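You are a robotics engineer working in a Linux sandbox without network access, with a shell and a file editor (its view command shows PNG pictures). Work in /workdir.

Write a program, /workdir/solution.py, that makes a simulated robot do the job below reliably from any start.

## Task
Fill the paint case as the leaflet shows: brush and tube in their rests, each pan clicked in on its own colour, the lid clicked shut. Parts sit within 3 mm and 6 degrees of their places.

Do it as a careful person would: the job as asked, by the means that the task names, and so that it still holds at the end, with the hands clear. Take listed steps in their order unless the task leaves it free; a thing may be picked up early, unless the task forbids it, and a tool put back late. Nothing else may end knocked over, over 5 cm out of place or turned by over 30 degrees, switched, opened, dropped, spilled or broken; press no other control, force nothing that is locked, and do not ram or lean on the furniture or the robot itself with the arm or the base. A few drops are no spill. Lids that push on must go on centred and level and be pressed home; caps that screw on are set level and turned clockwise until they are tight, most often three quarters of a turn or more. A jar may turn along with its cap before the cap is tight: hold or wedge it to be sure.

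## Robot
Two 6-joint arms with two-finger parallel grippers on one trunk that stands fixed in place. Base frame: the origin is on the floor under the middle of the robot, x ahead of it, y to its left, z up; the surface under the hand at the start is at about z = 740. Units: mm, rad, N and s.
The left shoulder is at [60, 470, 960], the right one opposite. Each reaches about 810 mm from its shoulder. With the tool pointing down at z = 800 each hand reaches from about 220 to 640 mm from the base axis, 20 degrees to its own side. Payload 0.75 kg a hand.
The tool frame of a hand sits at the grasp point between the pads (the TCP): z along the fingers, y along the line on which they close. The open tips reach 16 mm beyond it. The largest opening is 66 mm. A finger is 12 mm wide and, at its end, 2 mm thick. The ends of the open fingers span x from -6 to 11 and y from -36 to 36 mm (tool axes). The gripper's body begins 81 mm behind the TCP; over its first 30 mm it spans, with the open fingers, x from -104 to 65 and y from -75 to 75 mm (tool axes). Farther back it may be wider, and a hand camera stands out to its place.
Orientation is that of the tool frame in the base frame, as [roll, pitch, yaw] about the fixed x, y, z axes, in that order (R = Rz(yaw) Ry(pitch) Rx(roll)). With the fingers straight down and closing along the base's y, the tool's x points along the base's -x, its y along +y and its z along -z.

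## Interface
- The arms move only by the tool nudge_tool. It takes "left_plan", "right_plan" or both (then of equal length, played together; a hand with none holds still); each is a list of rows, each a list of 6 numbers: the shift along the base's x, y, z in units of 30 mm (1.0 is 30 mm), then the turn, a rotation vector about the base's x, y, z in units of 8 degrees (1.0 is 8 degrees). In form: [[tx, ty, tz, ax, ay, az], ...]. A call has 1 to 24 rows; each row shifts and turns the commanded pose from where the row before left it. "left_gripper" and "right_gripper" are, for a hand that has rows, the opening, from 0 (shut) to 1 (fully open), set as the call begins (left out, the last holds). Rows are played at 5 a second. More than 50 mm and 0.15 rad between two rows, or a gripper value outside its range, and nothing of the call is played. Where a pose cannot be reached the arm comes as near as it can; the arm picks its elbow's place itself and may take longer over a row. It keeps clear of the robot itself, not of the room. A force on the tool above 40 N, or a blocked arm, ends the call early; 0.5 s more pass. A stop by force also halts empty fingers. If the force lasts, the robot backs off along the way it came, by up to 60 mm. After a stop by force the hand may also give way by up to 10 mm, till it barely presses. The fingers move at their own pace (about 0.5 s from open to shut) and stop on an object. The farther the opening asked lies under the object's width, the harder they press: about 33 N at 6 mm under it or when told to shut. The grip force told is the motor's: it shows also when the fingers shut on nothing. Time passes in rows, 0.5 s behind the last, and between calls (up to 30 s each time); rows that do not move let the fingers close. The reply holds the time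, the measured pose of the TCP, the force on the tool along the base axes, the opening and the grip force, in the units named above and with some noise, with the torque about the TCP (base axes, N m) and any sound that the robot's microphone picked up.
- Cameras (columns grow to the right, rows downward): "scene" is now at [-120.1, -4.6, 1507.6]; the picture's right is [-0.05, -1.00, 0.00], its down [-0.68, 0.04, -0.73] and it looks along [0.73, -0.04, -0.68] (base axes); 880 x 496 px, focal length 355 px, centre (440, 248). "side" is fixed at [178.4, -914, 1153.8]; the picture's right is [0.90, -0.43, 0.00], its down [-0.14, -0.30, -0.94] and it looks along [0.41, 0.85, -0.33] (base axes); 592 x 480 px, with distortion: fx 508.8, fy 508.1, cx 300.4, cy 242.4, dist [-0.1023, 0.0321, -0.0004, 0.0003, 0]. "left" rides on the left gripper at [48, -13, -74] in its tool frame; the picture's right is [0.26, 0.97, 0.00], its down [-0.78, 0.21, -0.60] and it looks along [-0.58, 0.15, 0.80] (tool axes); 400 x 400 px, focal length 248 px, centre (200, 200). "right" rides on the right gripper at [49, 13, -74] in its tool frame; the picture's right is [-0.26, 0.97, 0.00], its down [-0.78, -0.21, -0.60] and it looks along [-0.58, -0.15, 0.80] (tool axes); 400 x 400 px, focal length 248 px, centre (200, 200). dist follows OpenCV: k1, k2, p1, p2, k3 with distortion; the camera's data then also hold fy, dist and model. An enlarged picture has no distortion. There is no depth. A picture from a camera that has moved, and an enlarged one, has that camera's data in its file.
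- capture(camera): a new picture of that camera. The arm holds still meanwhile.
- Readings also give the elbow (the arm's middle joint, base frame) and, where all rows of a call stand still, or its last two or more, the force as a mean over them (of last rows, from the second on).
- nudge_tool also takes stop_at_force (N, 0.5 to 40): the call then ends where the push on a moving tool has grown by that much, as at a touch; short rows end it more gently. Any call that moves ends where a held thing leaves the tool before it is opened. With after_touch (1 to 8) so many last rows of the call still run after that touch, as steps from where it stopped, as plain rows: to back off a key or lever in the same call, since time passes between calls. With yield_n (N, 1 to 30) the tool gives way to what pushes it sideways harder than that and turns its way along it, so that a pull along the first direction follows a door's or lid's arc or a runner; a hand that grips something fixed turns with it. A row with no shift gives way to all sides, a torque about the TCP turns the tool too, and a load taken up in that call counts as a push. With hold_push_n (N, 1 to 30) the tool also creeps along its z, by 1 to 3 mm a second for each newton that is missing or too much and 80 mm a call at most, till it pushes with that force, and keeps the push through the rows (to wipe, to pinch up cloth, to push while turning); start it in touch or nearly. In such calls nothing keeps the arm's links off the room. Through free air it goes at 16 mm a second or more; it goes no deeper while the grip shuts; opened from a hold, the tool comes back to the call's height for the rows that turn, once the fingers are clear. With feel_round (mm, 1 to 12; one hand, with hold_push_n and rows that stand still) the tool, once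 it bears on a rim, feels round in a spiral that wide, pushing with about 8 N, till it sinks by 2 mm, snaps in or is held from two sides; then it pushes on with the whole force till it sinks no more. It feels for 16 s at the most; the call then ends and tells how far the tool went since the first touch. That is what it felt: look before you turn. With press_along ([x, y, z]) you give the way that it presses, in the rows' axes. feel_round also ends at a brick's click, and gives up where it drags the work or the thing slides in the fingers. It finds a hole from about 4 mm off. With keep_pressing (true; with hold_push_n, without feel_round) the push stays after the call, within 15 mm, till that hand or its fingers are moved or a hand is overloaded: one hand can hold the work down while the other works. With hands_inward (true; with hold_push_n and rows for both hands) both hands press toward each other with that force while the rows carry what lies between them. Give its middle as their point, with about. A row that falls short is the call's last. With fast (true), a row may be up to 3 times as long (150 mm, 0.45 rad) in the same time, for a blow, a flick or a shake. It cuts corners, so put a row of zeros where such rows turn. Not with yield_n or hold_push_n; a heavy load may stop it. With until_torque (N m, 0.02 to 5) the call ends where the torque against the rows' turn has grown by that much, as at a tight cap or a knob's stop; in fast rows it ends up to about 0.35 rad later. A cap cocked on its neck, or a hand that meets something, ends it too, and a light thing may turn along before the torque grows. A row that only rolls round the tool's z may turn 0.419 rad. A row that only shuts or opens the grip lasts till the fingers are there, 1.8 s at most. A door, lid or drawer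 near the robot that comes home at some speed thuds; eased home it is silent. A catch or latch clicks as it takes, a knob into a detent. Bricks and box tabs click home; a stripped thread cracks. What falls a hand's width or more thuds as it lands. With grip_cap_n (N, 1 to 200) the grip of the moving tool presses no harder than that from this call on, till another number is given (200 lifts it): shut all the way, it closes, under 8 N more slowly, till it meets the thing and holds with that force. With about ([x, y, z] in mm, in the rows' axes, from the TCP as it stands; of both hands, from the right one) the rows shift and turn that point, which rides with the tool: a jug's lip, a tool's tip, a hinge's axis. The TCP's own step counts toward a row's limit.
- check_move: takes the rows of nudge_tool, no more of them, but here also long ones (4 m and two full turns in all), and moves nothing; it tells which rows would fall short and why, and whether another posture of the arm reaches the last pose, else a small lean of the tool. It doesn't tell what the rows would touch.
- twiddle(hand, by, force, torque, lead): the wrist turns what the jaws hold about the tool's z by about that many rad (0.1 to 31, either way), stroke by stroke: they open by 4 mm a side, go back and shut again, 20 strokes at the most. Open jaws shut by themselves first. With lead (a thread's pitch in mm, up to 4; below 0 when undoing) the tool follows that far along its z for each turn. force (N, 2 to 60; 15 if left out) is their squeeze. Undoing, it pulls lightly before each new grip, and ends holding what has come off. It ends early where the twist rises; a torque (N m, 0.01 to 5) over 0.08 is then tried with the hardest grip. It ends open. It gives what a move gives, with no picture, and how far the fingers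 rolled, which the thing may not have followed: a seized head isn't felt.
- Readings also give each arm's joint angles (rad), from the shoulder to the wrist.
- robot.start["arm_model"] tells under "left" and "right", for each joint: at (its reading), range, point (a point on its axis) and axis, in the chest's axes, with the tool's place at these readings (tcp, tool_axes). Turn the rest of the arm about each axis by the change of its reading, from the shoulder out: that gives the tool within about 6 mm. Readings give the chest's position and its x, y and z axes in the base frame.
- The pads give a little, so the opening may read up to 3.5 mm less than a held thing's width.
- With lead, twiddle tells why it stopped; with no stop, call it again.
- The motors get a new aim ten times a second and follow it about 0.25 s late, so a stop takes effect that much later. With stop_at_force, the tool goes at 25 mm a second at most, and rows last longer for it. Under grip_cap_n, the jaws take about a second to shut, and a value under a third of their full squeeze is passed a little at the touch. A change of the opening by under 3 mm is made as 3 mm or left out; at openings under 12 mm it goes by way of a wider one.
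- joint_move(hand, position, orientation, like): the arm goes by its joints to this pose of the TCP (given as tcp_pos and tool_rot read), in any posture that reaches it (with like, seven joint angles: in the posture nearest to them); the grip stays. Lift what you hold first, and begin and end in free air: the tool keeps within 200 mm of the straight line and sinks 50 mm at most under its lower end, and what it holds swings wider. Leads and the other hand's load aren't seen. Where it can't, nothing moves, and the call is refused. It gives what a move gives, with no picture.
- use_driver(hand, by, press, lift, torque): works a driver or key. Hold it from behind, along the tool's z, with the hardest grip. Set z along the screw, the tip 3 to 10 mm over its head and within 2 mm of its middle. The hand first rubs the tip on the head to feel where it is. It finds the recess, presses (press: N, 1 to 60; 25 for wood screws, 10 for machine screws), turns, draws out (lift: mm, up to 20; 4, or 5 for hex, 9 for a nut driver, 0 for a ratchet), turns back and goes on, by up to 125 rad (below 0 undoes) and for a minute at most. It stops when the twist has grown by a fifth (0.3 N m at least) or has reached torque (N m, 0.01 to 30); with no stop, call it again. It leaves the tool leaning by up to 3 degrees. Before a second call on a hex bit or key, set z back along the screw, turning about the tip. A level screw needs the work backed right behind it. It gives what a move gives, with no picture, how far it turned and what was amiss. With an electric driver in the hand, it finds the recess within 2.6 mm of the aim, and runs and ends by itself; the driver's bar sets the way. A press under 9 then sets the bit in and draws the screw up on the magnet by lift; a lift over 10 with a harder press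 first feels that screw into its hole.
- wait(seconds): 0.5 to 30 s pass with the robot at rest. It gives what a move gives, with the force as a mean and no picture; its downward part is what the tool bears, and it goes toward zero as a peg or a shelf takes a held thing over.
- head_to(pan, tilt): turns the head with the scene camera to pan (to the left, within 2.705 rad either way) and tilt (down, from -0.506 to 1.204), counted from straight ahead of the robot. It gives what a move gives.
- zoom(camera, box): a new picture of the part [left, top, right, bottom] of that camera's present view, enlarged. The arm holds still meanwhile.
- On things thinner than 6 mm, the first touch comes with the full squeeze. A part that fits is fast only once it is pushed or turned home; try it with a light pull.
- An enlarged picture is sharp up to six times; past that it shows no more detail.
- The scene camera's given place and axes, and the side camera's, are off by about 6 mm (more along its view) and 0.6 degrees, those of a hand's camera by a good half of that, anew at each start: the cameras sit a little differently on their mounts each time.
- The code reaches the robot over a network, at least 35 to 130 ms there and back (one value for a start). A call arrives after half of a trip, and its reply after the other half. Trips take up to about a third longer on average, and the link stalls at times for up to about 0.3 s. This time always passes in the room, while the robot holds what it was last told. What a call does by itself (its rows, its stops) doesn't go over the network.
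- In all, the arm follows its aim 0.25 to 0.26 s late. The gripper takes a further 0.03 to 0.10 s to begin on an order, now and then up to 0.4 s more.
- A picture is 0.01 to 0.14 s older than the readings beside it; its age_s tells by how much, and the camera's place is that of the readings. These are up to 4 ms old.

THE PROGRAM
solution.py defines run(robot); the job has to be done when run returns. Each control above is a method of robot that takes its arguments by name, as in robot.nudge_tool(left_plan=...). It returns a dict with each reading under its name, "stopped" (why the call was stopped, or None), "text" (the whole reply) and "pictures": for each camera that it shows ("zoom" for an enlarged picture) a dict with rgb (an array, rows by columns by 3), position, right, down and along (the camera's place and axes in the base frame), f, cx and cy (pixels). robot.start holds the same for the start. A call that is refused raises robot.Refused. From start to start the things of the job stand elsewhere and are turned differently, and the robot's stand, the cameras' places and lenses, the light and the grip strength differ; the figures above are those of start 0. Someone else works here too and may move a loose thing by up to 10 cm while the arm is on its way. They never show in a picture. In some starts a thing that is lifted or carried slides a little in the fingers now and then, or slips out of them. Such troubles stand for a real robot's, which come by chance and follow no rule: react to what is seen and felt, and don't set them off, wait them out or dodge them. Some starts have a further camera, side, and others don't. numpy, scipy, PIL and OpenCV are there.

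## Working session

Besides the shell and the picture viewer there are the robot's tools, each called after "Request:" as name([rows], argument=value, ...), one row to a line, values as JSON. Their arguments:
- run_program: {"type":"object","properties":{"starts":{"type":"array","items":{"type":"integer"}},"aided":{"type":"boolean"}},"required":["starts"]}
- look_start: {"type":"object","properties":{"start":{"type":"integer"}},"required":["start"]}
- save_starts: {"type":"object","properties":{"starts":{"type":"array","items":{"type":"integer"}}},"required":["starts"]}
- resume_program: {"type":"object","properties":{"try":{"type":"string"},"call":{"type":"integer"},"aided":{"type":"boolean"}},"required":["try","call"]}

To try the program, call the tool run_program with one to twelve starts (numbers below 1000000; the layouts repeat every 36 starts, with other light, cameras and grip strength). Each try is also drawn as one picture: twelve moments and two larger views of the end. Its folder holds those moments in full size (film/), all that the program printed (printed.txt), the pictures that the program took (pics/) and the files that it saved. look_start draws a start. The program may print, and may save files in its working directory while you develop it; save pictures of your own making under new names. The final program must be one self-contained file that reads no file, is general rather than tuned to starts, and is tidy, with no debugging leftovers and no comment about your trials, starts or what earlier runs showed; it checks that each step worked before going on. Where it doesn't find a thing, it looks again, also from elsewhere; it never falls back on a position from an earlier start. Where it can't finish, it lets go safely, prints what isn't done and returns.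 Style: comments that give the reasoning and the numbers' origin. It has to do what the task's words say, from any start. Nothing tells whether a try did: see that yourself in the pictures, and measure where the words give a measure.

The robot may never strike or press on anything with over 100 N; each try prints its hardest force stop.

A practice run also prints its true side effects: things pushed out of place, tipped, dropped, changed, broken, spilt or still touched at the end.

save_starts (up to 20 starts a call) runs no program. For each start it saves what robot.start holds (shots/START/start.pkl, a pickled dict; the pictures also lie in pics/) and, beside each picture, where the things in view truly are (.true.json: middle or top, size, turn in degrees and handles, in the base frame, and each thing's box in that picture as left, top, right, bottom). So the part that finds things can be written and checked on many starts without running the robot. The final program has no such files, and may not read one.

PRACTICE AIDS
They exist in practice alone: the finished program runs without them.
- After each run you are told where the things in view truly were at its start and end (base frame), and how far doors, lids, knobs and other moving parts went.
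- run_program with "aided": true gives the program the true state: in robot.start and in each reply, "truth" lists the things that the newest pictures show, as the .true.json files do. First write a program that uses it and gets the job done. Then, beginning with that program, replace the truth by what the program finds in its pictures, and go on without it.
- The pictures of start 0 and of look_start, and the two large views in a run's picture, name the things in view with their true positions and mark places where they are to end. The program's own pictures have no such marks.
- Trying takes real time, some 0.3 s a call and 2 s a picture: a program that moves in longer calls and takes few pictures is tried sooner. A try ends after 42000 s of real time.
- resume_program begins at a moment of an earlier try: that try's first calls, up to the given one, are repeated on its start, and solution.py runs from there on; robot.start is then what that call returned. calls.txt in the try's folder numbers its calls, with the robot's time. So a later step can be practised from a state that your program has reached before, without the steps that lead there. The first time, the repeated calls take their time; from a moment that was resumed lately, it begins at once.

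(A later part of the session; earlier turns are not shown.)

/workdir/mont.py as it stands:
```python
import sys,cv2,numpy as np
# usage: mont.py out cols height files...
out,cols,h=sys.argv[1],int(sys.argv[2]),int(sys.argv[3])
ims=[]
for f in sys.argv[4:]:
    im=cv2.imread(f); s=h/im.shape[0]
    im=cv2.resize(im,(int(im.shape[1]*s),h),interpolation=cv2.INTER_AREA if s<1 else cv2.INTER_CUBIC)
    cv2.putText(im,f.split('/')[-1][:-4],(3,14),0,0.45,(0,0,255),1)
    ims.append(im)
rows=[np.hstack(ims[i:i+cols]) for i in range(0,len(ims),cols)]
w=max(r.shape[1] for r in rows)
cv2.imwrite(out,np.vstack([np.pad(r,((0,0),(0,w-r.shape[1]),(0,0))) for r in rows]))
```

```bash
cd /workdir && cat dev/harness.py dev/sol_job.py dev/t28.py; ls runs; ls runs/018*
```

```text
"""Dev only: logs what the job does without touching its code."""
import sys,time,pickle,traceback,os,re
sys.path.insert(0,'/workdir/dev')
import core
from core import *
np.set_printoptions(precision=1,suppress=True,linewidth=200)
NAMES={'tube':'paint tube','brush':'short brush','lid':'case lid','case':'paint case'}
LOG=open('log.txt','w'); S={'truth':{},'n':0,'t':0,'k':0,'job':None,'brief':[]}
def log(*a): print(S['n'],*a,file=LOG,flush=True)
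def brief(*a): S['brief'].append(' '.join(map(str,a))); log('##',*a)
def truth(name): return S['truth'].get(NAMES.get(name,name+' paint pan'))
class Spy:
    def __init__(s,r): s._r=r; s.start=r.start; s.Refused=r.Refused
    def __getattr__(s,k):
        def f(**kw):
            S['n']+=1; o=getattr(s._r,k)(**kw); S['t']=o.get('time_s',S['t'])
            if o.get('truth'): S['truth']={t['name']:t for t in o['truth']}
            snd=[l for l in o['text'].split('\n') if re.search('sound|click|thud|heard|short|felt|left the',l,re.I)]
            if (snd and k!='check_move') or o.get('stopped'): log('   REPLY',k,o.get('stopped'),snd)
            if o.get('stopped') or any('thud' in l for l in snd): brief('STOP',S['n'],o.get('stopped'),snd)
            return o
        return f
def draw(im,V,t,pose,z,col):
    for c,_ in t.parts: cv2.polylines(im,[(cv2.convexHull(V.project(apply(pose,c)).astype(np.float32))*z*16-8).astype(np.int32)],True,col,1,cv2.LINE_AA,4)
def hook(cls,name,after=None,before=None):
    f=getattr(cls,name)
    def g(*a,**k):
        if before: before(*a,**k)
        r=f(*a,**k)
        if after: after(r,*a,**k)
        return r
    setattr(cls,name,g)
def located(r,V,t,exp,doubt,*a,**k):
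    tr=truth(t.name); d=difference(exp,r.pose)
    log(' locate',t.name,f'share {r.share:.2f} n {r.count} moved',d[:3],np.degrees(d[3:]),'sd',np.sqrt(np.diag(r.covariance))[:3],'at',r.pose[:3,3],'true',tr and (tr['centre'],tr['yaw'],tr['tilt']))
    z=2 if V.rgb.shape[1]<500 else 1
    im=cv2.resize(np.nan_to_num(V.rgb,nan=128)[...,::-1].astype(np.uint8),None,fx=z,fy=z); draw(im,V,t,r.pose,z,(255,0,255)); os.makedirs('ov',exist_ok=True); cv2.imwrite(f"ov/{S['n']:03d}_{t.name}.jpg",im)
def install():
    hook(View,'locate',located)
    hook(Arm,'settle',lambda r,A,h,w:log(' settle',A.side,f'{r:.1f}',A.hand[:3,3]-h[:3,3],'F',A.force,'lean',round(np.degrees(np.arccos(-h[2,2]))),'at',h[:3,3]))
    hook(Arm,'grip',lambda r,A,o,*a,**k:log(' grip',A.side,o,'->',A.width,A.reply[A.side+'_grip_force'],'F',A.force))
    hook(core,'calibrate',lambda r,E,*a:log(' calib',round(r[1],1),[e.arm.errors*1e3 for e in E],r[0][-1][:2,3],(truth('case') or {}).get('centre')))
    hook(core,'plan_slide',lambda r,*a:log(' slide',r and (r[0].side,r[1][:3,3],r[2][:3,3],round(np.degrees(yaw_of(r[2]))))))
    hook(Job,'put_in',before=lambda J,p:log('== put_in',p.name,'t',S['t']))
    hook(Job,'survey',lambda r,J:log('== survey',{t.name:None if t.pose is None else t.pose[:2,3].round().astype(int).tolist() for t in J.things()}))
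    f=Trouble.__init__
    def ti(s,m): Exception.__init__(s,m); brief('TROUBLE',S['n'],m)
    Trouble.__init__=ti
def main(robot,body=None):
    install(); t0=time.time(); R=Spy(robot)
    try:
        S['job']=J=Job(R); (body or Job.run)(J)
    except Exception: log(traceback.format_exc()); brief('EXC',traceback.format_exc()[-300:])
    print(*S['brief'][:14],f"calls {S['n']} sim {S['t']:.0f}s real {time.time()-t0:.0f}s",sep='\n')
import sys; sys.path.insert(0,'/workdir/dev')
from harness import *
def seat(J,arm,piece,hand):
    arm.go(hand); log('  down',arm.hand[:3,3]-hand[:3,3],arm.force)
    if piece.name in ("tube", "brush"): return
    for force in 4, 8, 12, 16, 20, 25, 30:
        t=arm.send([arm.pushing(hand, force)] * 2); log('  push',force,arm.hand[:3,3]-hand[:3,3],arm.force,arm.width)
        if 'click' in t: break
    arm.follow([arm.q]); log('  relax',arm.hand[:3,3]-hand[:3,3],arm.force); J.look(arm); log('  true',truth(piece.name),truth('case'),(J.case.pose@piece.seat)[:3,3])
Job.seat=seat
def run(robot): main(robot)
import sys,time,json,glob; sys.path.insert(0,'/workdir/dev')
from core import *
import pickle
np.set_printoptions(precision=1,suppress=True,linewidth=160)
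class Fake:
    def __init__(s,st): s.start=st
NAMES={'tube':'paint tube','brush':'short brush','lid':'case lid','case':'paint case'}
def world(s):
    st=pickle.load(open(f'/workdir/shots/{s}/start.pkl','rb')); tr={}
    for f in glob.glob(f'/workdir/shots/{s}/**/*.true.json',recursive=True):
        d=json.load(open(f)); d=d if isinstance(d,list) else [v for v in d.values() if isinstance(v,list)][0]
        tr.update({t['name']:t for t in d})
    arms=[Arm(Fake(st),h) for h in('left','right')]; P=all_pieces(); case=Thing('case',case_parts(),CASE_FLOOR,CASE_SOLIDS)
    for t in P+[case]:
        k=tr.get(NAMES.get(t.name,t.name+' paint pan'))
        if k: t.pose=flat(*k['centre'][:2],t.level if t.name in('lid','case') else k['centre'][2],rad(k['yaw']))
    N={p.name:p for p in P}; trays=[]
    if N['brush'].pose is not None: trays.append(Thing('tray',[],solids=TRAY_SOLIDS+TRAY_RESTS,pose=N['brush'].pose@flat(0,0,-10,np.pi/2)@flat(-105,-47.5,0)))
    p=st['pictures']['scene']; V=View(p['rgb'],p['f'],(p['cx'],p['cy']),camera_pose(p)); g=np.stack(np.meshgrid(np.arange(240,700,10),np.arange(-450,450,10),[740]),-1)[:,:,0]
    g=V.at(V.project(g)).reshape(-1,3); V.white=np.nanmedian(g[g.max(1)>100],axis=0)
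    if N['grey'].pose is not None and N['blue'].pose is not None:
        a,b=N['grey'].pose[:3,3],N['blue'].pose[:3,3]; trays.append(Thing('tray',[],solids=TRAY_SOLIDS,pose=flat(*(a+b)[:2]/2,744,np.arctan2(*(a-b)[1::-1]))@flat(0,-91,0)))
    return arms,P,case,trays
if __name__=='__main__':
  ims=[]
  for s in map(int,sys.argv[1:]):
    arms,P,case,trays=world(s); miss=[p.name for p in P if p.pose is None]; P=[p for p in P if p.pose is not None]
    loads=[(arms[p.name in('blue','orange','brown','grey','lid')],p) for p in P]; t0=time.time(); out=[f"{awkwardness(case.pose[None],loads)[0]:.0f}"]; c0=case.pose
    for k in range(4):
        r=plan_slide(arms,case,loads,P+trays)
        if r is None: break
        arm,grip,goal=r; out.append(f"{arm.side[0]}{grip[0,3]:.0f}/{np.degrees(np.arccos(-grip[2,2])):.0f}>({goal[0,3]:.0f},{goal[1,3]:.0f},{np.degrees(yaw_of(goal)):.0f},d{np.degrees(wrap(yaw_of(goal)-yaw_of(case.pose))):.0f})={awkwardness(goal[None],loads)[0]:.1f}"); case.pose=goal
    t1=time.time(); o=[]
    im=np.clip((Ground(P+trays+[case]).heights-735)*8,0,255).astype(np.uint8); cv2.drawContours(im,[cv2.convexHull((apply(c0,FOOTPRINT)[:,1::-1]-[-700,100]).astype(np.int32))],0,255,2); ims.append(cv2.resize(im[700:50:-1,1300:100:-1],None,fx=.25,fy=.25,interpolation=cv2.INTER_AREA))
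    for arm,p in loads:
        c,g,h=plan_transfer(arm,p,case.pose@p.seat,Ground(P+trays+[case],p))
        if c>7: o.append(f"{p.name} {c:.0f}"+(f"/{np.degrees(np.arccos(-h[2,2])):.0f}" if h is not None else ''))
        p.pose=case.pose@p.seat
    print(s,*out,miss or '',f'{t1-t0:.1f}s {time.time()-t1:.1f}s',*o,flush=True)
  while len(ims)%6: ims.append(ims[0]*0)
  cv2.imwrite('/workdir/pics/a.png',np.vstack([np.hstack(ims[i:i+6]) for i in range(0,len(ims),6)]))
003_start0
004_start0
005_start0
006_start0
007_start0
008_start26
008_start5
008_start7
009_start0
009_start5
009_start7
010_start0
011_start7
012_start7
013_start7
014_start7
015_start7
016_start0
016_start5
017_start1
017_start13
017_start2
017_start20
017_start28
017_start33
017_start7
017_start9
018_start7
019_start13
019_start7
020_start7
calls.txt
film
film.png
log.txt
ov
pics
printed.txt
solution.py
```

```bash
cd /workdir && cat runs/018_start7/log.txt | cut -c1-260 | head -150
```

```text
6 == survey {'tray': [527, 349], 'tube': [444, 254], 'brush': [629, 399], 'red': [464, 376], 'yellow': [495, 423], 'orange': [553, -196], 'blue': [435, -153], 'purple': [515, 358], 'pink': [590, 340], 'green': [559, 426], 'teal': [431, 421], 'brown': [499, -16
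10  calib 0.2 [array([-2.3, -0.4,  2.9, 26. ,  3.8, 20.9]), array([-0.,  0.,  0., -0., -0., -0.])] [471.5  57.6] [475.0, 60.0, 747.0]
12  calib 0.2 [array([-1. , -0.4,  3.5, 27.8,  1.1, 25.4]), array([ 0., -0., -0., -0.,  0., -0.])] [471.2  56.1] [475.0, 60.0, 747.0]
14  calib 0.5 [array([-0.6, -0.1,  2.9, 27.2,  0.1, 27.8]), array([-0., -0., -0., -0.,  0., -0.])] [471.1  55.8] [475.0, 60.0, 747.0]
18  calib 0.5 [array([-6.8, -0.2,  3. , 27.1,  0.1, 27.5]), array([  2.7,  -2.8,   3.3,  -2.7,  14.2, -14.8])] [473.7  58.5] [475.0, 60.0, 747.0]
20  calib 0.5 [array([-5.5, -0.2,  3.1, 27.1,  0.2, 26. ]), array([ -0.4,   0.1,  -3.5,   2.2,  20.4, -20.4])] [473.1  58. ] [475.0, 60.0, 747.0]
22  calib 0.7 [array([-6.8, -0.4,  3.3, 27. ,  0.4, 24.4]), array([ -0.3,   2. ,  -6.1,   2.5,  20.1, -21.4])] [473.6  58.6] [475.0, 60.0, 747.0]
22  slide ('left', array([44.5,  0. ,  2. ]), array([388.,   6., 745.]), -143)
27  locate case share 0.99 n 191 moved [-0.6  0.1 -0.1] [-0.  -0.   0.1] sd [0.1 0.1 0.2] at [474.1  58.6 744.9] true ([475.0, 60.0, 747.0], -173.0, 0)
31  settle left 1.9 [ 0.7 -1.2  1.3] F [ 3.4 -4.3 -0.3] lean 0 at [430.   53.2 763. ]
33  settle left 0.9 [0.5 0.6 0.5] F [ 0.6 -0.6 -0.3] lean 0 at [430.   53.2 747. ]
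34  grip left 0 -> 2.3 32.7 F [ 0.7 -1.2  0.1]
36  grip left 14 -> 14.4 0.1 F [ 3.  -4.8 -1.3]
38  locate case share 1.00 n 190 moved [-1.8  1.  -0.1] [ 0.  -0.1  0.3] sd [0.1 0.1 0.1] at [390.    6.2 744.9] true ([391.0, 8.0, 747.0], -143.0, 0)
38  slide None
42 == survey {'tray': [536, 346], 'tube': [452, 251], 'brush': [638, 397], 'red': [472, 373], 'yellow': [503, 421], 'orange': [562, -199], 'blue': [444, -156], 'purple': [523, 355], 'pink': [599, 337], 'green': [567, 423], 'teal': [439, 418], 'brown': [508, -1
44  calib 0.7 [array([-6.6, -0.8,  3.8, 26.9,  0.6, 24.6]), array([ -0.6,   1.8,  -5.9,   2.5,  20.1, -21.7])] [389.5   5.9] [391.0, 8.0, 747.0]
46  calib 0.8 [array([-6.5, -0.4,  3.2, 27. ,  0.5, 25. ]), array([ -0.2,   1.6,  -5.6,   2.4,  20.3, -20.8])] [389.6   5.7] [391.0, 8.0, 747.0]
48  calib 0.8 [array([-6.7,  0.4,  2.1, 27. ,  1. , 24.4]), array([  0.1,   1.7,  -5.8,   2.5,  20.2, -21.2])] [389.7   5.6] [391.0, 8.0, 747.0]
52  calib 0.7 [array([-6.9,  0.6,  1.8, 27. ,  0.9, 24. ]), array([  0.3,   2.2,  -6.6,   2.5,  20.5, -21. ])] [389.8   5.6] [391.0, 8.0, 747.0]
54  calib 0.8 [array([-7. ,  0.7,  1.6, 27.1,  1. , 23.3]), array([ -0.5,   1.6,  -5.2,   4. ,  19.4, -22.8])] [389.9   5.5] [391.0, 8.0, 747.0]
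56  calib 0.7 [array([-7.7,  0.5,  1.8, 27. ,  1.1, 22.1]), array([ -0.7,   2.6,  -7. ,   3.9,  19.5, -23.1])] [390.2   5.9] [391.0, 8.0, 747.0]
56 == put_in tube t 107.0
60  locate tube share 0.71 n 78 moved [ 1.5  1.9 -2.6] [0.  0.  0.2] sd [0.3 0.1 0.6] at [452.3 252.8 750.1] true ([454.0, 254.0, 751.0], 46.0, 0)
64  settle left 0.6 [-0.4 -0.3 -0.4] F [ 3.  -0.9 -1.7] lean 0 at [452.3 252.8 763.1]
66  settle left 0.5 [-0.5 -0.1 -0.2] F [ 2.5 -1.2 -1.3] lean 0 at [452.3 252.8 747.1]
67  grip left 0 -> 12.9 11.5 F [ 2.1 -1.2 -0.5]
70  locate tube share 0.48 n 61 moved [ 1.1 -0.1  0.3] [-0.  -0.6  0.4] sd [0.1 0.1 0.3] at [322.2 -43.2 781.9] true ([324.0, -42.0, 783.0], -143.0, 1)
70  locate case share 0.92 n 95 moved [ 0.4 -0.7  0.3] [-0.   0.1  0.1] sd [0.1 0.1 0.3] at [389.5   6.2 745.3] true ([391.0, 8.0, 747.0], -143.0, 0)
73  settle left 0.3 [ 0.2 -0.2 -0.1] F [ 2.4 -6.8 -0.8] lean 1 at [324.2 -43.3 759.8]
74   down [ 1.5 -2.   3.8] [ 0.9 -2.2 -0.3]
75  grip left 21 -> 21.1 0.0 F [-1.1  2.7 -0.2]
76 == put_in brush t 152.6
79  locate brush share 0.97 n 105 moved [-0.8  0.8 -0.2] [-0.  -0.  -0.3] sd [0.2 0.1 0.7] at [638.5 399.1 754.2] true ([638.0, 401.0, 754.0], -87.0, 0)
83  settle left 1.7 [ 0.6 -0.2  1.5] F [-1.1  0.  -1.3] lean 0 at [638.5 399.1 767.2]
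85  settle left 0.5 [ 0.2 -0.   0.5] F [ 5.6 -0.1 -0.7] lean 0 at [638.5 399.1 751.2]
86  grip left 0 -> 9.0 18.3 F [ 6.4 -1.  -0.4]
89  locate brush share 0.81 n 87 moved [-0.9  0.2 -1.5] [-0.   3.2  0.7] sd [0.1 0.1 0.6] at [421.5  27.2 781.5] true ([422.0, 30.0, 783.0], -143.0, 0)
89  locate case share 0.98 n 156 moved [-0.5  1.4 -0.6] [-0.  0. -0.] sd [0.1 0.1 0.2] at [390.7   5.4 744.7] true ([391.0, 8.0, 747.0], -143.0, 0)
93  settle left 2.6 [-0.2  1.  -2.4] F [-1.1  2.2 -0.9] lean 3 at [421.2  28.7 759.6]
94   down [ 0.7 -0.8  3.7] [-2.8  3.4 -1.2]
95  grip left 17 -> 16.8 0.0 F [-3.4  4.  -0.3]
96 == put_in red t 190.0
99  locate red share 0.98 n 84 moved [-0.3  2.8 -1. ] [ 0.  -0.  -9.1] sd [0.1 0.3 0.5] at [470.4 375.  750.2] true ([471.0, 376.0, 751.0], -75.0, 0)
103  settle left 1.3 [-1.2 -0.2 -0.4] F [ 0.5 -0.1 -0.9] lean 15 at [467.2 375.6 765.9]
107  settle left 1.4 [-0.7 -0.9 -0.7] F [ 2.5 -0.8 -0.9] lean 15 at [471.2 374.9 750.5]
108  grip left 0 -> 28.5 33.4 F [ 1.9 -0.9  0.1]
111  locate red share 0.81 n 69 moved [ 0.3  0.3 -0.5] [ 0.2 -2.   0.1] sd [0.3 0.1 0.3] at [428.6  -9.3 775. ] true ([430.0, -9.0, 777.0], -77.0, 0)
111  locate case share 0.99 n 124 moved [-0.2 -1.9  0.2] [ 0.1 -0.1 -0. ] sd [0.1 0.1 0.1] at [389.7   7.  744.9] true ([391.0, 8.0, 747.0], -143.0, 0)
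115  settle left 1.2 [ 0.3 -0.8  0.8] F [ 1.7 -2.9 -0.8] lean 13 at [426.9 -10.7 760.1]
116   down [0.2 0.8 1.2] [ 0.3 -0.7 -0.2]
117   push 4 [-0.1  1.1  0.5] [-0.5  0.8  6. ] 28.5
118   push 8 [-0.2  1.1  0.1] [-2.5  3.3 11.9] 28.5
119   push 12 [-0.2  1.1  0. ] [ 2.1 -2.8 15.8] 28.5
120    REPLY nudge_tool None ['heard: snap']
120   push 16 [-0.4  1.  -1.1] [ 2.3 -5.3 18.3] 28.5
121   push 20 [-0.4  1.1 -1.1] [ 5.1 -6.9 22.5] 28.5
122   push 25 [-0.5  1.1 -1.1] [ 5.6 -5.8 25.4] 28.5
123   push 30 [-0.5  1.2 -1.3] [ 3.9 -4.9 28.2] 28.5
124   relax [-0.6  1.1 -1.2] [ 0.3 -1.   1.4]
125   true {'name': 'red paint pan', 'centre': [427.0, -8.0, 753.0], 'size': [30.0, 30.0, 14.0], 'yaw': -77.0, 'tilt': 0, 'foot_top_z': [746.0, 761.0]} {'name': 'paint case', 'centre': [390.0, 9.0, 748.0], 'size': [256.0, 134.0, 15.0], 'yaw': -142.0, 'tilt': 0
126  grip left 37 -> 37.4 0.1 F [ 0.4 -1.1 -0.7]
127 == put_in yellow t 236.8
130  locate yellow share 0.90 n 76 moved [ 0.3  0.3 -1.2] [ 0.   0.  -1.2] sd [0.2 0.3 0.5] at [501.2 422.5 750. ] true ([502.0, 424.0, 751.0], 93.0, 0)
133  settle left 1.0 [-0.1 -0.7 -0.8] F [ 0.7 -0.3 -0.2] lean 15 at [498.  422.8 765.7]
135  settle left 1.0 [-0.9 -0.3 -0. ] F [-1.5  0.2  0. ] lean 15 at [502.1 422.4 750.2]
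136  grip left 0 -> 28.1 32.4 F [-0.1  0.5  0.1]
139  locate yellow share 0.77 n 65 moved [ 0.  -0.1  0.2] [ 0.1 -1.8 -0.1] sd [0.3 0.1 0.3] at [487.4  36.2 777.4] true ([488.0, 38.0, 779.0], 25.0, 0)
139  locate case share 0.98 n 96 moved [-0.6 -0.7  0. ] [-0.1  0.   0.3] sd [0.2 0.2 0.2] at [389.8   7.9 744.9] true ([390.0, 9.0, 747.0], -142.0, 0)
143  settle left 2.7 [ 0.4  0.7 -2.6] F [ 3.7 -3.2 -0.9] lean 13 at [487.4  36.2 760.1]
144   down [ 1.2 -1.3  4.4] [-4.   3.5 -0.2]
145   push 4 [-0.7 -0.1  0.2] [ 2.8 -3.3 10.4] 28.1
146   push 8 [-0.8 -0.   0.1] [-1.1  1.  13.4] 28.1
147   push 12 [-0.8  0.2 -0. ] [ 1.5 -1.3 15.6] 28.1
148    REPLY nudge_tool None ['heard: snap']
148   push 16 [-0.4  0.2 -0.9] [ 7.5 -7.7 18.6] 28.1
149   push 20 [-0.4  0.3 -0.9] [ 8.3 -7.4 23.7] 28.1
150   push 25 [-0.4  0.3 -1.2] [ 8.3 -8.6 28.6] 28.1
151   push 30 [-0.6  0.5 -1.2] [ 4.8 -6.2 28.7] 28.1
152   relax [-0.7  0.3 -1.1] [ 2.  -1.   0.6]
153   true {'name': 'yellow paint pan', 'centre': [488.0, 38.0, 753.0], 'size': [30.0, 30.0, 14.0], 'yaw': 26.0, 'tilt': 0, 'foot_top_z': [746.0, 761.0]} {'name': 'paint case', 'centre': [391.0, 9.0, 747.0], 'size': [256.0, 134.0, 15.0], 'yaw': -142.0, 'tilt':
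154  grip left 37 -> 37.1 0.1 F [ 2.8 -2.6 -0.4]
155 == put_in orange t 277.3
160  locate orange share 1.00 n 81 moved [ 0.4 -7.8  0.2] [ 0.   0.  -5.5] sd [0.3 0.3 0.6] at [ 565.9 -199.9  751.3] true ([567.0, -199.0, 751.0], -171.0, 0)
163  settle right 0.9 [ 0.1 -0.7 -0.5] F [1.8 0.1 0.3] lean 15 at [ 563.  -201.3  767. ]
164  settle right 0.1 [-0.  -0.1  0.1] F [ 0.5  0.7 -0.5] lean 15 at [ 566.8 -199.6  751.6]
165  grip right 0 -> 28.5 33.9 F [ 1.6  0.6 -0.1]
167  locate orange share 0.92 n 79 moved [ 0.   0.1 -0.3] [-0.1 -1.5 -0.5] sd [0.2 0.1 0.3] at [456.4  13.9 777.7] true ([457.0, 16.0, 779.0], -138.0, 0)
167  locate case share 0.96 n 126 moved [0.5 0.  0.1] [ 0.3 -0.2 -0.2] sd [0.1 0.1 0.2] at [389.4   7.6 744.9] true ([391.0, 9.0, 747.0], -142.0, 0)
169  settle right 0.3 [-0.3  0.1 -0.1] F [-1.5 -1.8  0.4] lean 13 at [457.1  14.  760.6]
170   down [ 0.4 -0.2  2.8] [-3.9 -5.6  0.2]
171   push 4 [0.9 0.3 0.9] [ 2.6  3.5 11.1] 28.5
172   push 8 [0.6 0.1 0.8] [-1.7 -2.6 14.1] 28.5
173    REPLY nudge_tool None ['heard: snap']
173   push 12 [ 0.6 -0.3 -0.2] [-0.3 -1.2 15.4] 28.5
174   push 16 [ 0.6 -0.4 -0.2] [ 0.2 -0.7 17.3] 28.5
175   push 20 [ 0.7 -0.4 -0.3] [ 5.9  7.6 24.2] 28.5
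176   push 25 [ 0.7 -0.5 -0.4] [ 6.5  8.3 27.3] 28.5
177   push 30 [ 0.1 -0.9 -1.7] [ 4.5  6.  29.7] 28.5
178   relax [-0.4 -0.7 -1.4] [-3.3 -3.3 -0.1]
179   true {'name': 'orange paint pan', 'centre': [458.0, 15.0, 753.0], 'size': [30.0, 30.0, 14.0], 'yaw': -138.0, 'tilt': 0, 'foot_top_z': [746.0, 761.0]} {'name': 'paint case', 'centre': [390.0, 9.0, 748.0], 'size': [256.0, 134.0, 15.0], 'yaw': -142.0, 'tilt
180  grip right 37 -> 37.4 0.0 F [-4.  -4.8  0.2]
181 == put_in blue t 317.5
183  locate blue share 1.00 n 88 moved [ 0.1 -2.2  0.4] [-0.  -0.  -4.8] sd [0.1 0.2 0.5] at [ 445.7 -157.1  751.5] true ([447.0, -156.0, 751.0], 84.0, 0)
187  settle right 1.0 [ 1.  -0.2 -0.1] F [-0.1 -0.7  0. ] lean 8 at [ 444.3 -158.2  767. ]
188  settle right 0.2 [-0.  -0.1 -0.1] F [-1.5 -0.7  0.1] lean 8 at [ 446.  -156.8  751.1]
189  grip right 0 -> 28.5 33.0 F [-1.6 -1.2  0.2]
191  locate blue share 0.85 n 76 moved [-1.2 -0.4 -0.8] [-0.2 -1.3  0.7] sd [0.2 0.1 0.3] at [332.3 -80.1 774.6] true ([333.0, -78.0, 776.0], 102.0, 1)
191  locate case share 0.98 n 119 moved [0.1 1.5 0.5] [ 0.   0.1 -0.1] sd [0.5 0.2 0.4] at [390.2   6.3 745.4] true ([390.0, 9.0, 747.0], -142.0, 0)
195  settle right 1.0 [-0.2  0.9  0.3] F [-0.3 -0.3 -0.4] lean 7 at [335.9 -79.1 761.2]
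196   down [0.6 0.3 1.1] [-0.3  0.5 -0.3]
197   push 4 [0.8 0.3 0.4] [ 0.3 -0.7  5.3] 28.5
198   push 8 [ 0.9  0.4 -0. ] [ 1.5  2.  15. ] 28.5
199   push 12 [ 0.9  0.4 -0.1] [ 1.7  0.4 16.5] 28.5
200    REPLY nudge_tool None ['heard: snap']
200   push 16 [ 0.8 -0.  -0.6] [ 3.5  3.9 19.4] 28.5
201   push 20 [ 0.8 -0.1 -0.7] [ 4.8  5.2 23.4] 28.5
202   push 25 [ 0.8 -0.1 -0.7] [ 3.9  5.2 27.2] 28.5
203   push 30 [ 0.8 -0.2 -0.8] [ 4.8  7.8 27.7] 28.5
204   relax [ 0.5 -0.  -0.7] [-0.4  0.1  0.8]
205   true {'name': 'blue paint pan', 'centre': [337.0, -77.0, 753.0], 'size': [30.0, 30.0, 14.0], 'yaw': 101.0, 'tilt': 0, 'foot_top_z': [746.0, 761.0]} {'name': 'paint case', 'centre': [391.0, 9.0, 747.0], 'size': [256.0, 134.0, 15.0], 'yaw': -142.0, 'tilt':
206  grip right 37 -> 37.4 0.1 F [ 0.1  0.4 -0.4]
207 == put_in purple t 353.2
211  locate purple share 0.91 n 80 moved [0.3 5.5 0.1] [ 0.   0.1 -1.1] sd [0.1 0.1 0.6] at [522.1 357.7 751.3] true ([523.0, 359.0, 751.0], -155.0, 0)
215  settle left 1.8 [-0.1  1.1 -1.4] F [ 2.8 -0.3 -1.8] lean 10 at [524.2 357.4 766.9]
217  settle left 0.6 [0.1 0.6 0.1] F [-2.3  0.4  0. ] lean 10 at [521.5 357.8 751.2]
218  grip left 0 -> 28.5 33.0 F [-1.7  0.7 -0. ]
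221  locate purple share 0.69 n 61 moved [ 1.1  0.3 -2.9] [ 0.2 -4.  -0.3] sd [0.2 0.1 0.3] at [364.7 -57.2 776.1] true ([367.0, -56.0, 779.0], -60.0, 0)
221  locate case share 0.92 n 86 moved [ 0.9 -0.8 -0.3] [0.  0.1 0. ] sd [0.1 0.2 0.2] at [389.    6.4 745.2] true ([391.0, 9.0, 747.0], -142.0, 0)
225  settle left 1.6 [-0.   0.4 -1.6] F [ 0.9 -0.6 -0.9] lean 14 at [365.4 -58.  763.3]
226   down [ 0.1 -1.2  1.9] [ 2.  -2.8  3.7]
227   push 4 [ 0.2 -0.5  1.6] [ 4.  -4.2  6.6] 28.5
228   push 8 [ 0.7  1.2 -0. ] [ 2.3 -3.  12.6] 28.5
229   push 12 [ 0.5  1.7 -0.1] [ 1.8 -2.4 15.3] 28.5
230   push 16 [ 0.6  1.7 -0.2] [ 1.3 -1.7 19.9] 28.5
231    REPLY nudge_tool None ['heard: snap']
231   push 20 [-0.1  3.1 -3.4] [ 2.7 -4.7 19.4] 28.5
232   push 25 [-0.1  3.  -3.5] [ 4.8 -8.7 26.4] 28.5
233   push 30 [ 0.3  3.7 -4.6] [  6.6 -11.2  30.2] 28.5
234   relax [ 0.   3.9 -4.4] [-1.1  1.2 -1.1]
235   true {'name': 'purple paint pan', 'centre': [367.0, -53.0, 753.0], 'size': [30.0, 30.0, 14.0], 'yaw': -59.0, 'tilt': 0, 'foot_top_z': [746.0, 761.0]} {'name': 'paint case', 'centre': [390.0, 10.0, 748.0], 'size': [256.0, 134.0, 15.0], 'yaw': -143.0, 'til
236  grip left 37 -> 37.4 0.0 F [-1.4  1.9 -0.6]
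237 == put_in pink t 398.6
240  locate pink share 0.99 n 83 moved [-2.   0.1 -1.3] [-0.  -0.1  2.7] sd [0.3 0.1 0.6] at [599.5 339.7 750. ] true ([600.0, 341.0, 751.0], 93.0, 0)
242  settle left 0.4 [-0.2 -0.2 -0.3] F [-2.   0.4 -0.3] lean 8 at [597.8 340.3 765.5]
246  settle left 1.4 [-0.8  0.1 -1.1] F [ 2.2 -0.6 -1.1] lean 8 at [599.9 339.6 749.7]
247  grip left 0 -> 28.5 33.1 F [ 4.4 -1.1  0.2]
250  locate pink share 0.89 n 78 moved [-0.2 -0.1 -0.4] [-0.  -1.9  0.2] sd [0.2 0.1 0.3] at [397.2 -34.4 778.8] true ([398.0, -33.0, 781.0], 18.0, 0)
250  locate case share 0.86 n 124 moved [-2.5 -1.  -0.1] [-0.1 -0.1 -0.3] sd [0.1 0.1 0.2] at [390.4   8.7 745.1] true ([390.0, 10.0, 747.0], -143.0, 0)
254  settle left 1.1 [-1.1  0.4  0. ] F [-2.   2.3 -0.8] lean 6 at [396.8 -31.8 759. ]
```

View /workdir/runs/018_start7/film.png

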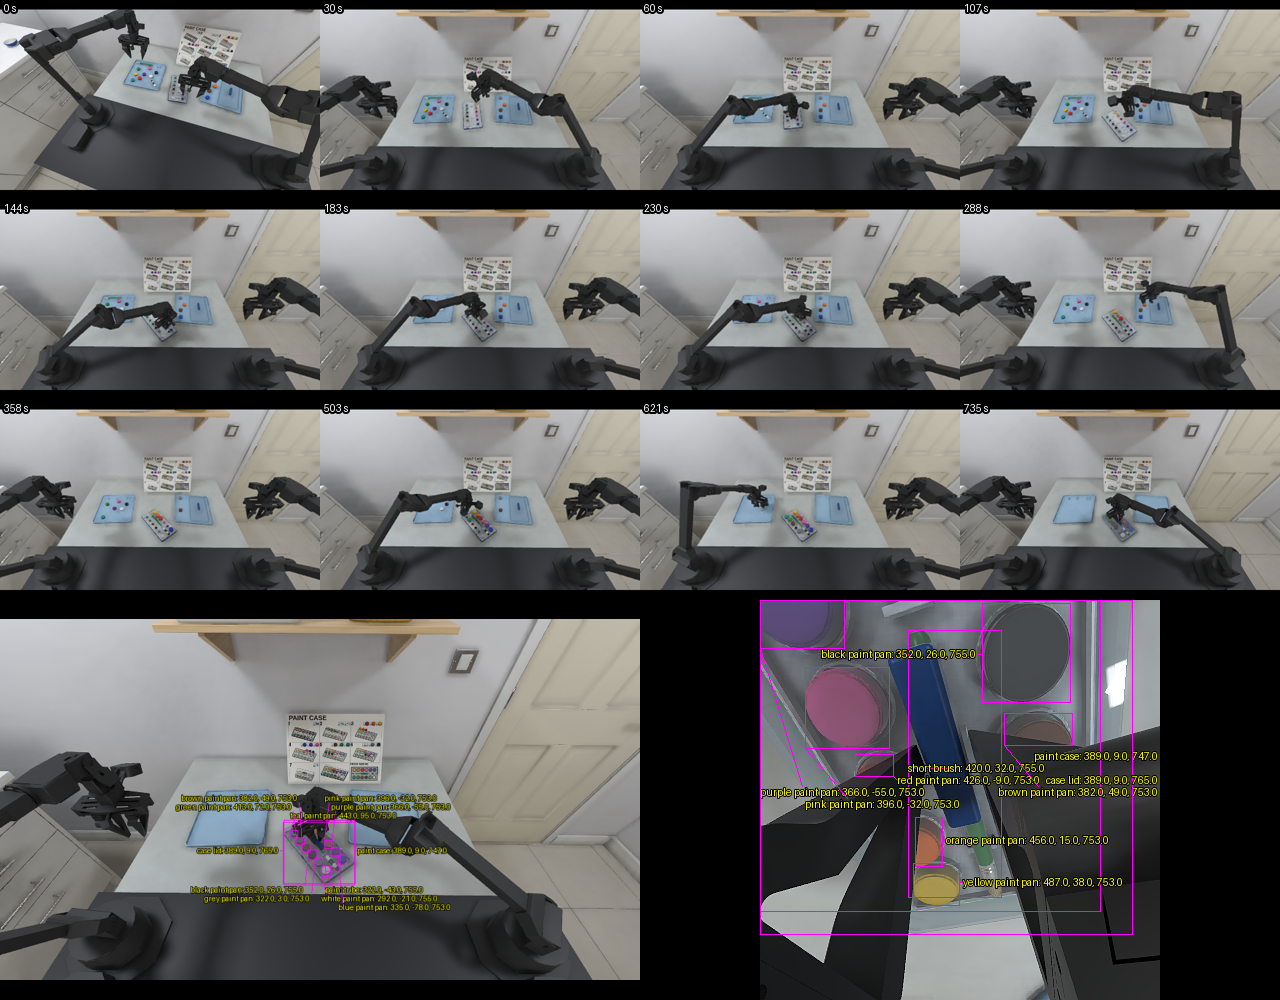

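```bash
cd /workdir && grep -n "put_in white" runs/018_start7/log.txt; awk '/put_in white/{f=1} f' runs/018_start7/log.txt | cut -c1-230; cat runs/018_start7/printed.txt | tail -20
```

```text
243:379 == put_in white t 608.4
379 == put_in white t 608.4
383  locate white share 0.94 n 83 moved [ 2.   6.8 -1.5] [ 0.1 -0.   3.3] sd [0.1 0.2 0.5] at [515.1 296.9 749.7] true ([516.0, 298.0, 751.0], -165.0, 0)
387  settle left 2.4 [ 2.1 -1.1  0. ] F [ 2.5 -0.7 -0.1] lean 8 at [513.4 297.5 765.2]
391  settle left 2.8 [-2.1  0.2 -1.8] F [-0.8  0.7 -1.4] lean 8 at [515.5 296.7 749.4]
392  grip left 0 -> 28.5 32.9 F [-0.8  0.3 -0.1]
395  locate white share 0.93 n 78 moved [-0.2 -0.1 -0. ] [ 0.4 -1.8  0.7] sd [0.2 0.1 0.3] at [293.3 -22.4 778.8] true ([294.0, -21.0, 781.0], 113.0, 1)
395  locate case share 0.88 n 112 moved [ 0.2  0.2 -0.3] [ 0.  -0.4 -0.3] sd [0.1 0.2 0.2] at [389.4   6.4 744.8] true ([390.0, 9.0, 747.0], -143.0, 0)
399  settle left 2.9 [-1.4  1.  -2.4] F [ 1.5 -0.7 -0.8] lean 7 at [292.1 -19.9 759. ]
400   down [ 0.2 -1.1  2.3] [-0.7  0.5  3.8]
401   push 4 [-0.2 -0.5  1.8] [-0.8 -1.   7. ] 28.5
402   push 8 [-1.1  0.5 -0.5] [-1.1  1.7 10.9] 28.5
403   push 12 [-1.   0.5 -0.6] [-0.1 -3.5 17.1] 28.5
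404    REPLY nudge_tool None ['heard: snap']
404   push 16 [-0.7  0.5 -1.1] [ 2.1 -4.5 19.6] 28.5
405    REPLY nudge_tool None ['heard: pop']
405   push 20 [-0.8  0.6 -1.2] [ 0.6 -2.3 23.2] 28.5
406   push 25 [-0.8  0.6 -1.2] [ 0.6 -1.3 25.5] 28.5
407   push 30 [-0.7  0.6 -1.2] [ 1.9 -4.8 36.2] 28.5
408   relax [-0.7 -0.1  0.5] [-1.5  2.8  2.1]
409   true {'name': 'white paint pan', 'centre': [292.0, -21.0, 755.0], 'size': [30.0, 30.0, 14.0], 'yaw': 111.0, 'tilt': 0, 'foot_top_z': [748.0, 762.0]} {'name': 'paint case', 'centre': [390.0, 9.0, 747.0], 'size': [256.0, 134.0
410  grip left 37 -> 37.4 0.1 F [ 0.2 -0.8  0.3]
411 == put_in black t 655.9
414  locate black share 0.90 n 78 moved [ 1.  -0.5 -0.1] [0.1 0.  3.5] sd [0.1 0.2 0.6] at [569.1 270.6 751.2] true ([570.0, 272.0, 751.0], 25.0, 0)
415  settle left 0.7 [-0.5  0.4 -0.3] F [-4.1  0.5 -1.4] lean 0 at [569.1 270.6 766.2]
417  settle left 0.4 [ 0.1 -0.   0.4] F [ 2.3 -1.6  0. ] lean 0 at [569.1 270.6 750.2]
418  grip left 0 -> 28.5 33.1 F [ 0.5 -0.2 -0.1]
421  locate black share 0.83 n 73 moved [-0.7 -0.4 -0.5] [-0.2 -0.5  0. ] sd [0.2 0.1 0.3] at [353.2  22.5 778.1] true ([354.0, 24.0, 779.0], -60.0, 1)
421  locate case share 0.91 n 177 moved [-0.5 -0.5  0.3] [-0.2  0.3  0.5] sd [0.1 0.1 0.2] at [389.5   7.1 745. ] true ([390.0, 9.0, 747.0], -143.0, 0)
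424  settle left 0.4 [ 0.2 -0.4 -0. ] F [ 2.5 -4.3 -1.3] lean 1 at [352.8  23.2 760.4]
425   down [ 0.8 -2.6  4.9] [ 0.3 -0.6  0.8]
426   push 4 [ 0.6 -2.4  4.9] [ 1.9 -3.4 12.8] 28.5
427   push 8 [ 0.6 -2.4  4.9] [ 0.2 -0.4 14.2] 28.5
428   push 12 [ 0.6 -2.3  4.8] [ 2.9 -3.6 19. ] 28.5
429   push 16 [ 0.3 -1.7  3.4] [ 3.4 -5.6 24.6] 28.9
430   push 20 [ 0.4 -1.7  3.3] [ 2.4 -5.  28.8] 28.9
431   push 25 [ 0.4 -1.7  3.3] [ 0.9 -3.9 31.1] 28.9
432   push 30 [ 0.3 -1.7  3.2] [ 3.9 -5.8 35.7] 28.9
433   relax [-0.5 -0.8  3.3] [-0.6  1.1  1.1]
434   true {'name': 'black paint pan', 'centre': [354.0, 24.0, 758.0], 'size': [30.0, 30.0, 14.0], 'yaw': -60.0, 'tilt': 5, 'foot_top_z': [749.0, 766.0]} {'name': 'paint case', 'centre': [390.0, 9.0, 747.0], 'size': [256.0, 134.0,
435  grip left 37 -> 36.7 0.1 F [ 1.  -1.5 -0.1]
436 == put_in lid t 692.8
440  locate lid share 1.00 n 69 moved [-8.5  5.2 -3.9] [ 0.  -0.   0.1] sd [0.3 0.2 0.7] at [ 532.6 -304.   740.2] true ([532.0, -302.0, 762.0], -6.0, 0)
441  settle right 1.2 [ 0.1 -1.1  0.3] F [-0.6 -1.4 -1.3] lean 0 at [ 532.6 -304.   783.2]
445  settle right 0.9 [0.5 0.3 0.8] F [ 1.3  1.  -0.6] lean 0 at [ 532.6 -304.   767.2]
446  grip right 0 -> 13.3 33.3 F [0.7 0.3 0.1]
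449  locate lid share 0.90 n 60 moved [-0.3 -1.3  1.6] [-0.7 -3.3  0.6] sd [0.5 0.2 0.4] at [389.    6.1 773.2] true ([388.0, 8.0, 795.0], 37.0, 1)
449  locate case share 0.63 n 118 moved [ 0.7 -0.7  1.2] [-0.  -0.1 -0.1] sd [0.1 0.1 0.2] at [388.5   7.3 746.3] true ([390.0, 9.0, 747.0], -143.0, 0)
453  settle right 1.3 [-0.6 -0.   1.1] F [-1.6 -3.2 -1.6] lean 4 at [390.    9.5 780.3]
454   down [ 0.6 -0.2  2. ] [-5.2 -7.6 -1.2]
455   push 4 [ 0.6 -0.7 -2.7] [-0.4 -0.8  6.1] 13.3
456   push 8 [ 0.7 -0.7 -3. ] [ 5.9  7.1 14.2] 13.3
457   push 12 [ 0.8 -0.8 -3. ] [ 5.4  6.7 17.4] 13.3
458    REPLY nudge_tool None ['heard: snap']
458   push 16 [ 0.7 -1.  -4. ] [-3.6 -4.  18.6] 13.3
459   push 20 [ 0.7 -1.1 -4. ] [-1.9 -2.5 21. ] 13.3
460   push 25 [ 0.7 -1.1 -4.1] [-2.5 -2.7 23.6] 13.3
461   push 30 [ 0.8 -1.  -4.2] [ 6.2  9.4 34.3] 13.3
462   relax [ 0.1 -1.  -3.9] [-2.5 -3.9  0.5]
463   true {'name': 'case lid', 'centre': [389.0, 9.0, 765.0], 'size': [256.0, 134.0, 37.0], 'yaw': 37.0, 'tilt': 0, 'foot_top_z': [746.0, 783.0]} {'name': 'paint case', 'centre': [389.0, 9.0, 747.0], 'size': [256.0, 134.0, 15.0],
464  grip right 20 -> 20.3 0.1 F [-0.2 -0.3  0.4]
464 ## TROUBLE 464 the right arm has no straight way there
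464 Traceback (most recent call last):
  File "/workdir/dev/harness.py", line 52, in main
    S['job']=J=Job(R); (body or Job.run)(J)
                       ~~~~~~~~~~~~~~~~~^^^
  File "/workdir/dev/core.py", line 1049, in run
    self.put_in(piece)
    ~~~~~~~~~~~^^^^^^^
  File "/workdir/dev/harness.py", line 29, in g
    r=f(*a,**k)
  File "/workdir/dev/core.py", line 1028, in put_in
    self.let_go(arm, piece.width + LOOSE)
    ~~~~~~~~~~~^^^^^^^^^^^^^^^^^^^^^^^^^^
  File "/workdir/dev/core.py", line 981, in let_go
    arm.go(backed(arm.hand, 50))
    ~~~~~~^^^^^^^^^^^^^^^^^^^^^^
  File "/workdir/dev/core.py", line 232, in go
    raise Trouble(f"the {self.side} arm has no straight way there")
core.Trouble: the right arm has no straight way there

464 ## EXC ^^^^^^^^^^^^^
  File "/workdir/dev/core.py", line 981, in let_go
    arm.go(backed(arm.hand, 50))
    ~~~~~~^^^^^^^^^^^^^^^^^^^^^^
  File "/workdir/dev/core.py", line 232, in go
    raise Trouble(f"the {self.side} arm has no straight way there")
core.Trouble: the right arm has no straight way there

TROUBLE 464 the right arm has no straight way there
EXC ^^^^^^^^^^^^^
  File "/workdir/dev/core.py", line 981, in let_go
    arm.go(backed(arm.hand, 50))
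    ~~~~~~^^^^^^^^^^^^^^^^^^^^^^
  File "/workdir/dev/core.py", line 232, in go
    raise Trouble(f"the {self.side} arm has no straight way there")
core.Trouble: the right arm has no straight way there

calls 464 sim 736s real 742s
```

```bash
cd /workdir && grep -n "locate" runs/018_start7/log.txt | grep -v "case" | cut -c1-200 | tail -16; ls runs/018_start7/ov | tail -12; cat runs/018_start7/calls.txt | sed -n 96,128p | cut -c1-160
```

```text
144:240  locate pink share 0.99 n 83 moved [-2.   0.1 -1.3] [-0.  -0.1  2.7] sd [0.3 0.1 0.6] at [599.5 339.7 750. ] true ([600.0, 341.0, 751.0], 93.0, 0)
148:250  locate pink share 0.89 n 78 moved [-0.2 -0.1 -0.4] [-0.  -1.9  0.2] sd [0.2 0.1 0.3] at [397.2 -34.4 778.8] true ([398.0, -33.0, 781.0], 18.0, 0)
164:269  locate green share 0.98 n 84 moved [-1.2  1.6 -0.3] [ 0.   0.1 -1.4] sd [0.2 0.2 0.5] at [566.3 425.5 750.9] true ([567.0, 427.0, 751.0], 93.0, 0)
168:276  locate green share 0.84 n 72 moved [-0.3  0.  -1.4] [-0.  -1.6 -0.4] sd [0.2 0.1 0.3] at [415.1  73.  776.3] true ([416.0, 74.0, 778.0], 86.0, 0)
184:295  locate teal share 0.85 n 73 moved [-0.6  1.8  0.4] [ 0.1  0.  -2. ] sd [0.1 0.1 0.6] at [436.3 420.1 751.6] true ([437.0, 421.0, 751.0], 93.0, 0)
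188:304  locate teal share 0.57 n 51 moved [ 0.9  0.9 -3.8] [ 0.3 -4.9  0.3] sd [0.2 0.1 0.4] at [445.8  92.3 774.5] true ([445.0, 96.0, 778.0], -7.0, 0)
204:322  locate brown share 0.96 n 79 moved [ 0.  -7.2 -0.3] [ 0.   0.  -4.9] sd [0.3 0.3 0.6] at [ 511.4 -163.6  750.8] true ([513.0, -162.0, 751.0], 84.0, 0)
208:332  locate brown share 0.90 n 79 moved [ 0.3 -0.3 -0.4] [-0.1 -1.9  0.7] sd [0.2 0.1 0.3] at [383.8  47.6 777.4] true ([384.0, 49.0, 780.0], 103.0, 0)
224:351  locate grey share 0.98 n 81 moved [ 2.5  0.3 -0. ] [-0.   0.   1.7] sd [0.4 0.1 0.5] at [ 642.8 -176.1  751.2] true ([644.0, -175.0, 751.0], 84.0, 0)
228:363  locate grey share 0.93 n 85 moved [ 0.4 -0.3 -0.8] [ 0.1 -2.9 -0.5] sd [0.2 0.1 0.3] at [323.1   4.2 779.4] true ([323.0, 6.0, 782.0], 133.0, 0)
244:383  locate white share 0.94 n 83 moved [ 2.   6.8 -1.5] [ 0.1 -0.   3.3] sd [0.1 0.2 0.5] at [515.1 296.9 749.7] true ([516.0, 298.0, 751.0], -165.0, 0)
248:395  locate white share 0.93 n 78 moved [-0.2 -0.1 -0. ] [ 0.4 -1.8  0.7] sd [0.2 0.1 0.3] at [293.3 -22.4 778.8] true ([294.0, -21.0, 781.0], 113.0, 1)
265:414  locate black share 0.90 n 78 moved [ 1.  -0.5 -0.1] [0.1 0.  3.5] sd [0.1 0.2 0.6] at [569.1 270.6 751.2] true ([570.0, 272.0, 751.0], 25.0, 0)
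269:421  locate black share 0.83 n 73 moved [-0.7 -0.4 -0.5] [-0.2 -0.5  0. ] sd [0.2 0.1 0.3] at [353.2  22.5 778.1] true ([354.0, 24.0, 779.0], -60.0, 1)
284:440  locate lid share 1.00 n 69 moved [-8.5  5.2 -3.9] [ 0.  -0.   0.1] sd [0.3 0.2 0.7] at [ 532.6 -304.   740.2] true ([532.0, -302.0, 762.0], -6.0, 0)
288:449  locate lid share 0.90 n 60 moved [-0.3 -1.3  1.6] [-0.7 -3.3  0.6] sd [0.5 0.2 0.4] at [389.    6.1 773.2] true ([388.0, 8.0, 795.0], 37.0, 1)
351_grey.jpg
363_case.jpg
363_grey.jpg
383_white.jpg
395_case.jpg
395_white.jpg
414_black.jpg
421_black.jpg
421_case.jpg
440_lid.jpg
449_case.jpg
449_lid.jpg
96 190.0 s nudge_tool
97 195.6 s nudge_tool
98 199.4 s nudge_tool
99 199.4 s capture
100 201.3 s nudge_tool
101 202.4 s nudge_tool
102 203.6 s nudge_tool
103 204.8 s nudge_tool
104 206.3 s nudge_tool
105 207.5 s nudge_tool
106 208.6 s nudge_tool
107 209.8 s nudge_tool
108 211.2 s nudge_tool
109 216.6 s nudge_tool
110 218.4 s nudge_tool
111 218.5 s capture
112 220.2 s nudge_tool
113 221.4 s nudge_tool
114 222.6 s nudge_tool
115 223.7 s nudge_tool
116 225.3 s nudge_tool
117 226.2 s nudge_tool
118 227.2 s nudge_tool
119 228.2 s nudge_tool
120 229.1 s nudge_tool
121 230.1 s nudge_tool
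122 231.1 s nudge_tool
123 232.0 s nudge_tool
124 233.4 s nudge_tool
125 233.4 s capture
126 234.8 s nudge_tool
127 236.8 s nudge_tool
128 242.3 s nudge_tool
```

```bash
cd /workdir && python mont.py pics/a.png 3 520 runs/018_start7/ov/304_teal.jpg runs/018_start7/ov/221_purple.jpg runs/018_start7/ov/139_yellow.jpg runs/018_start7/ov/089_brush.jpg runs/018_start7/ov/070_tube.jpg runs/018_start7/ov/449_lid.jpg; ls runs/018_start7/pics | head -8
```

```text
000_left.json
000_left.png
000_right.json
000_right.png
000_scene.json
000_scene.png
000_side.json
000_side.png
```

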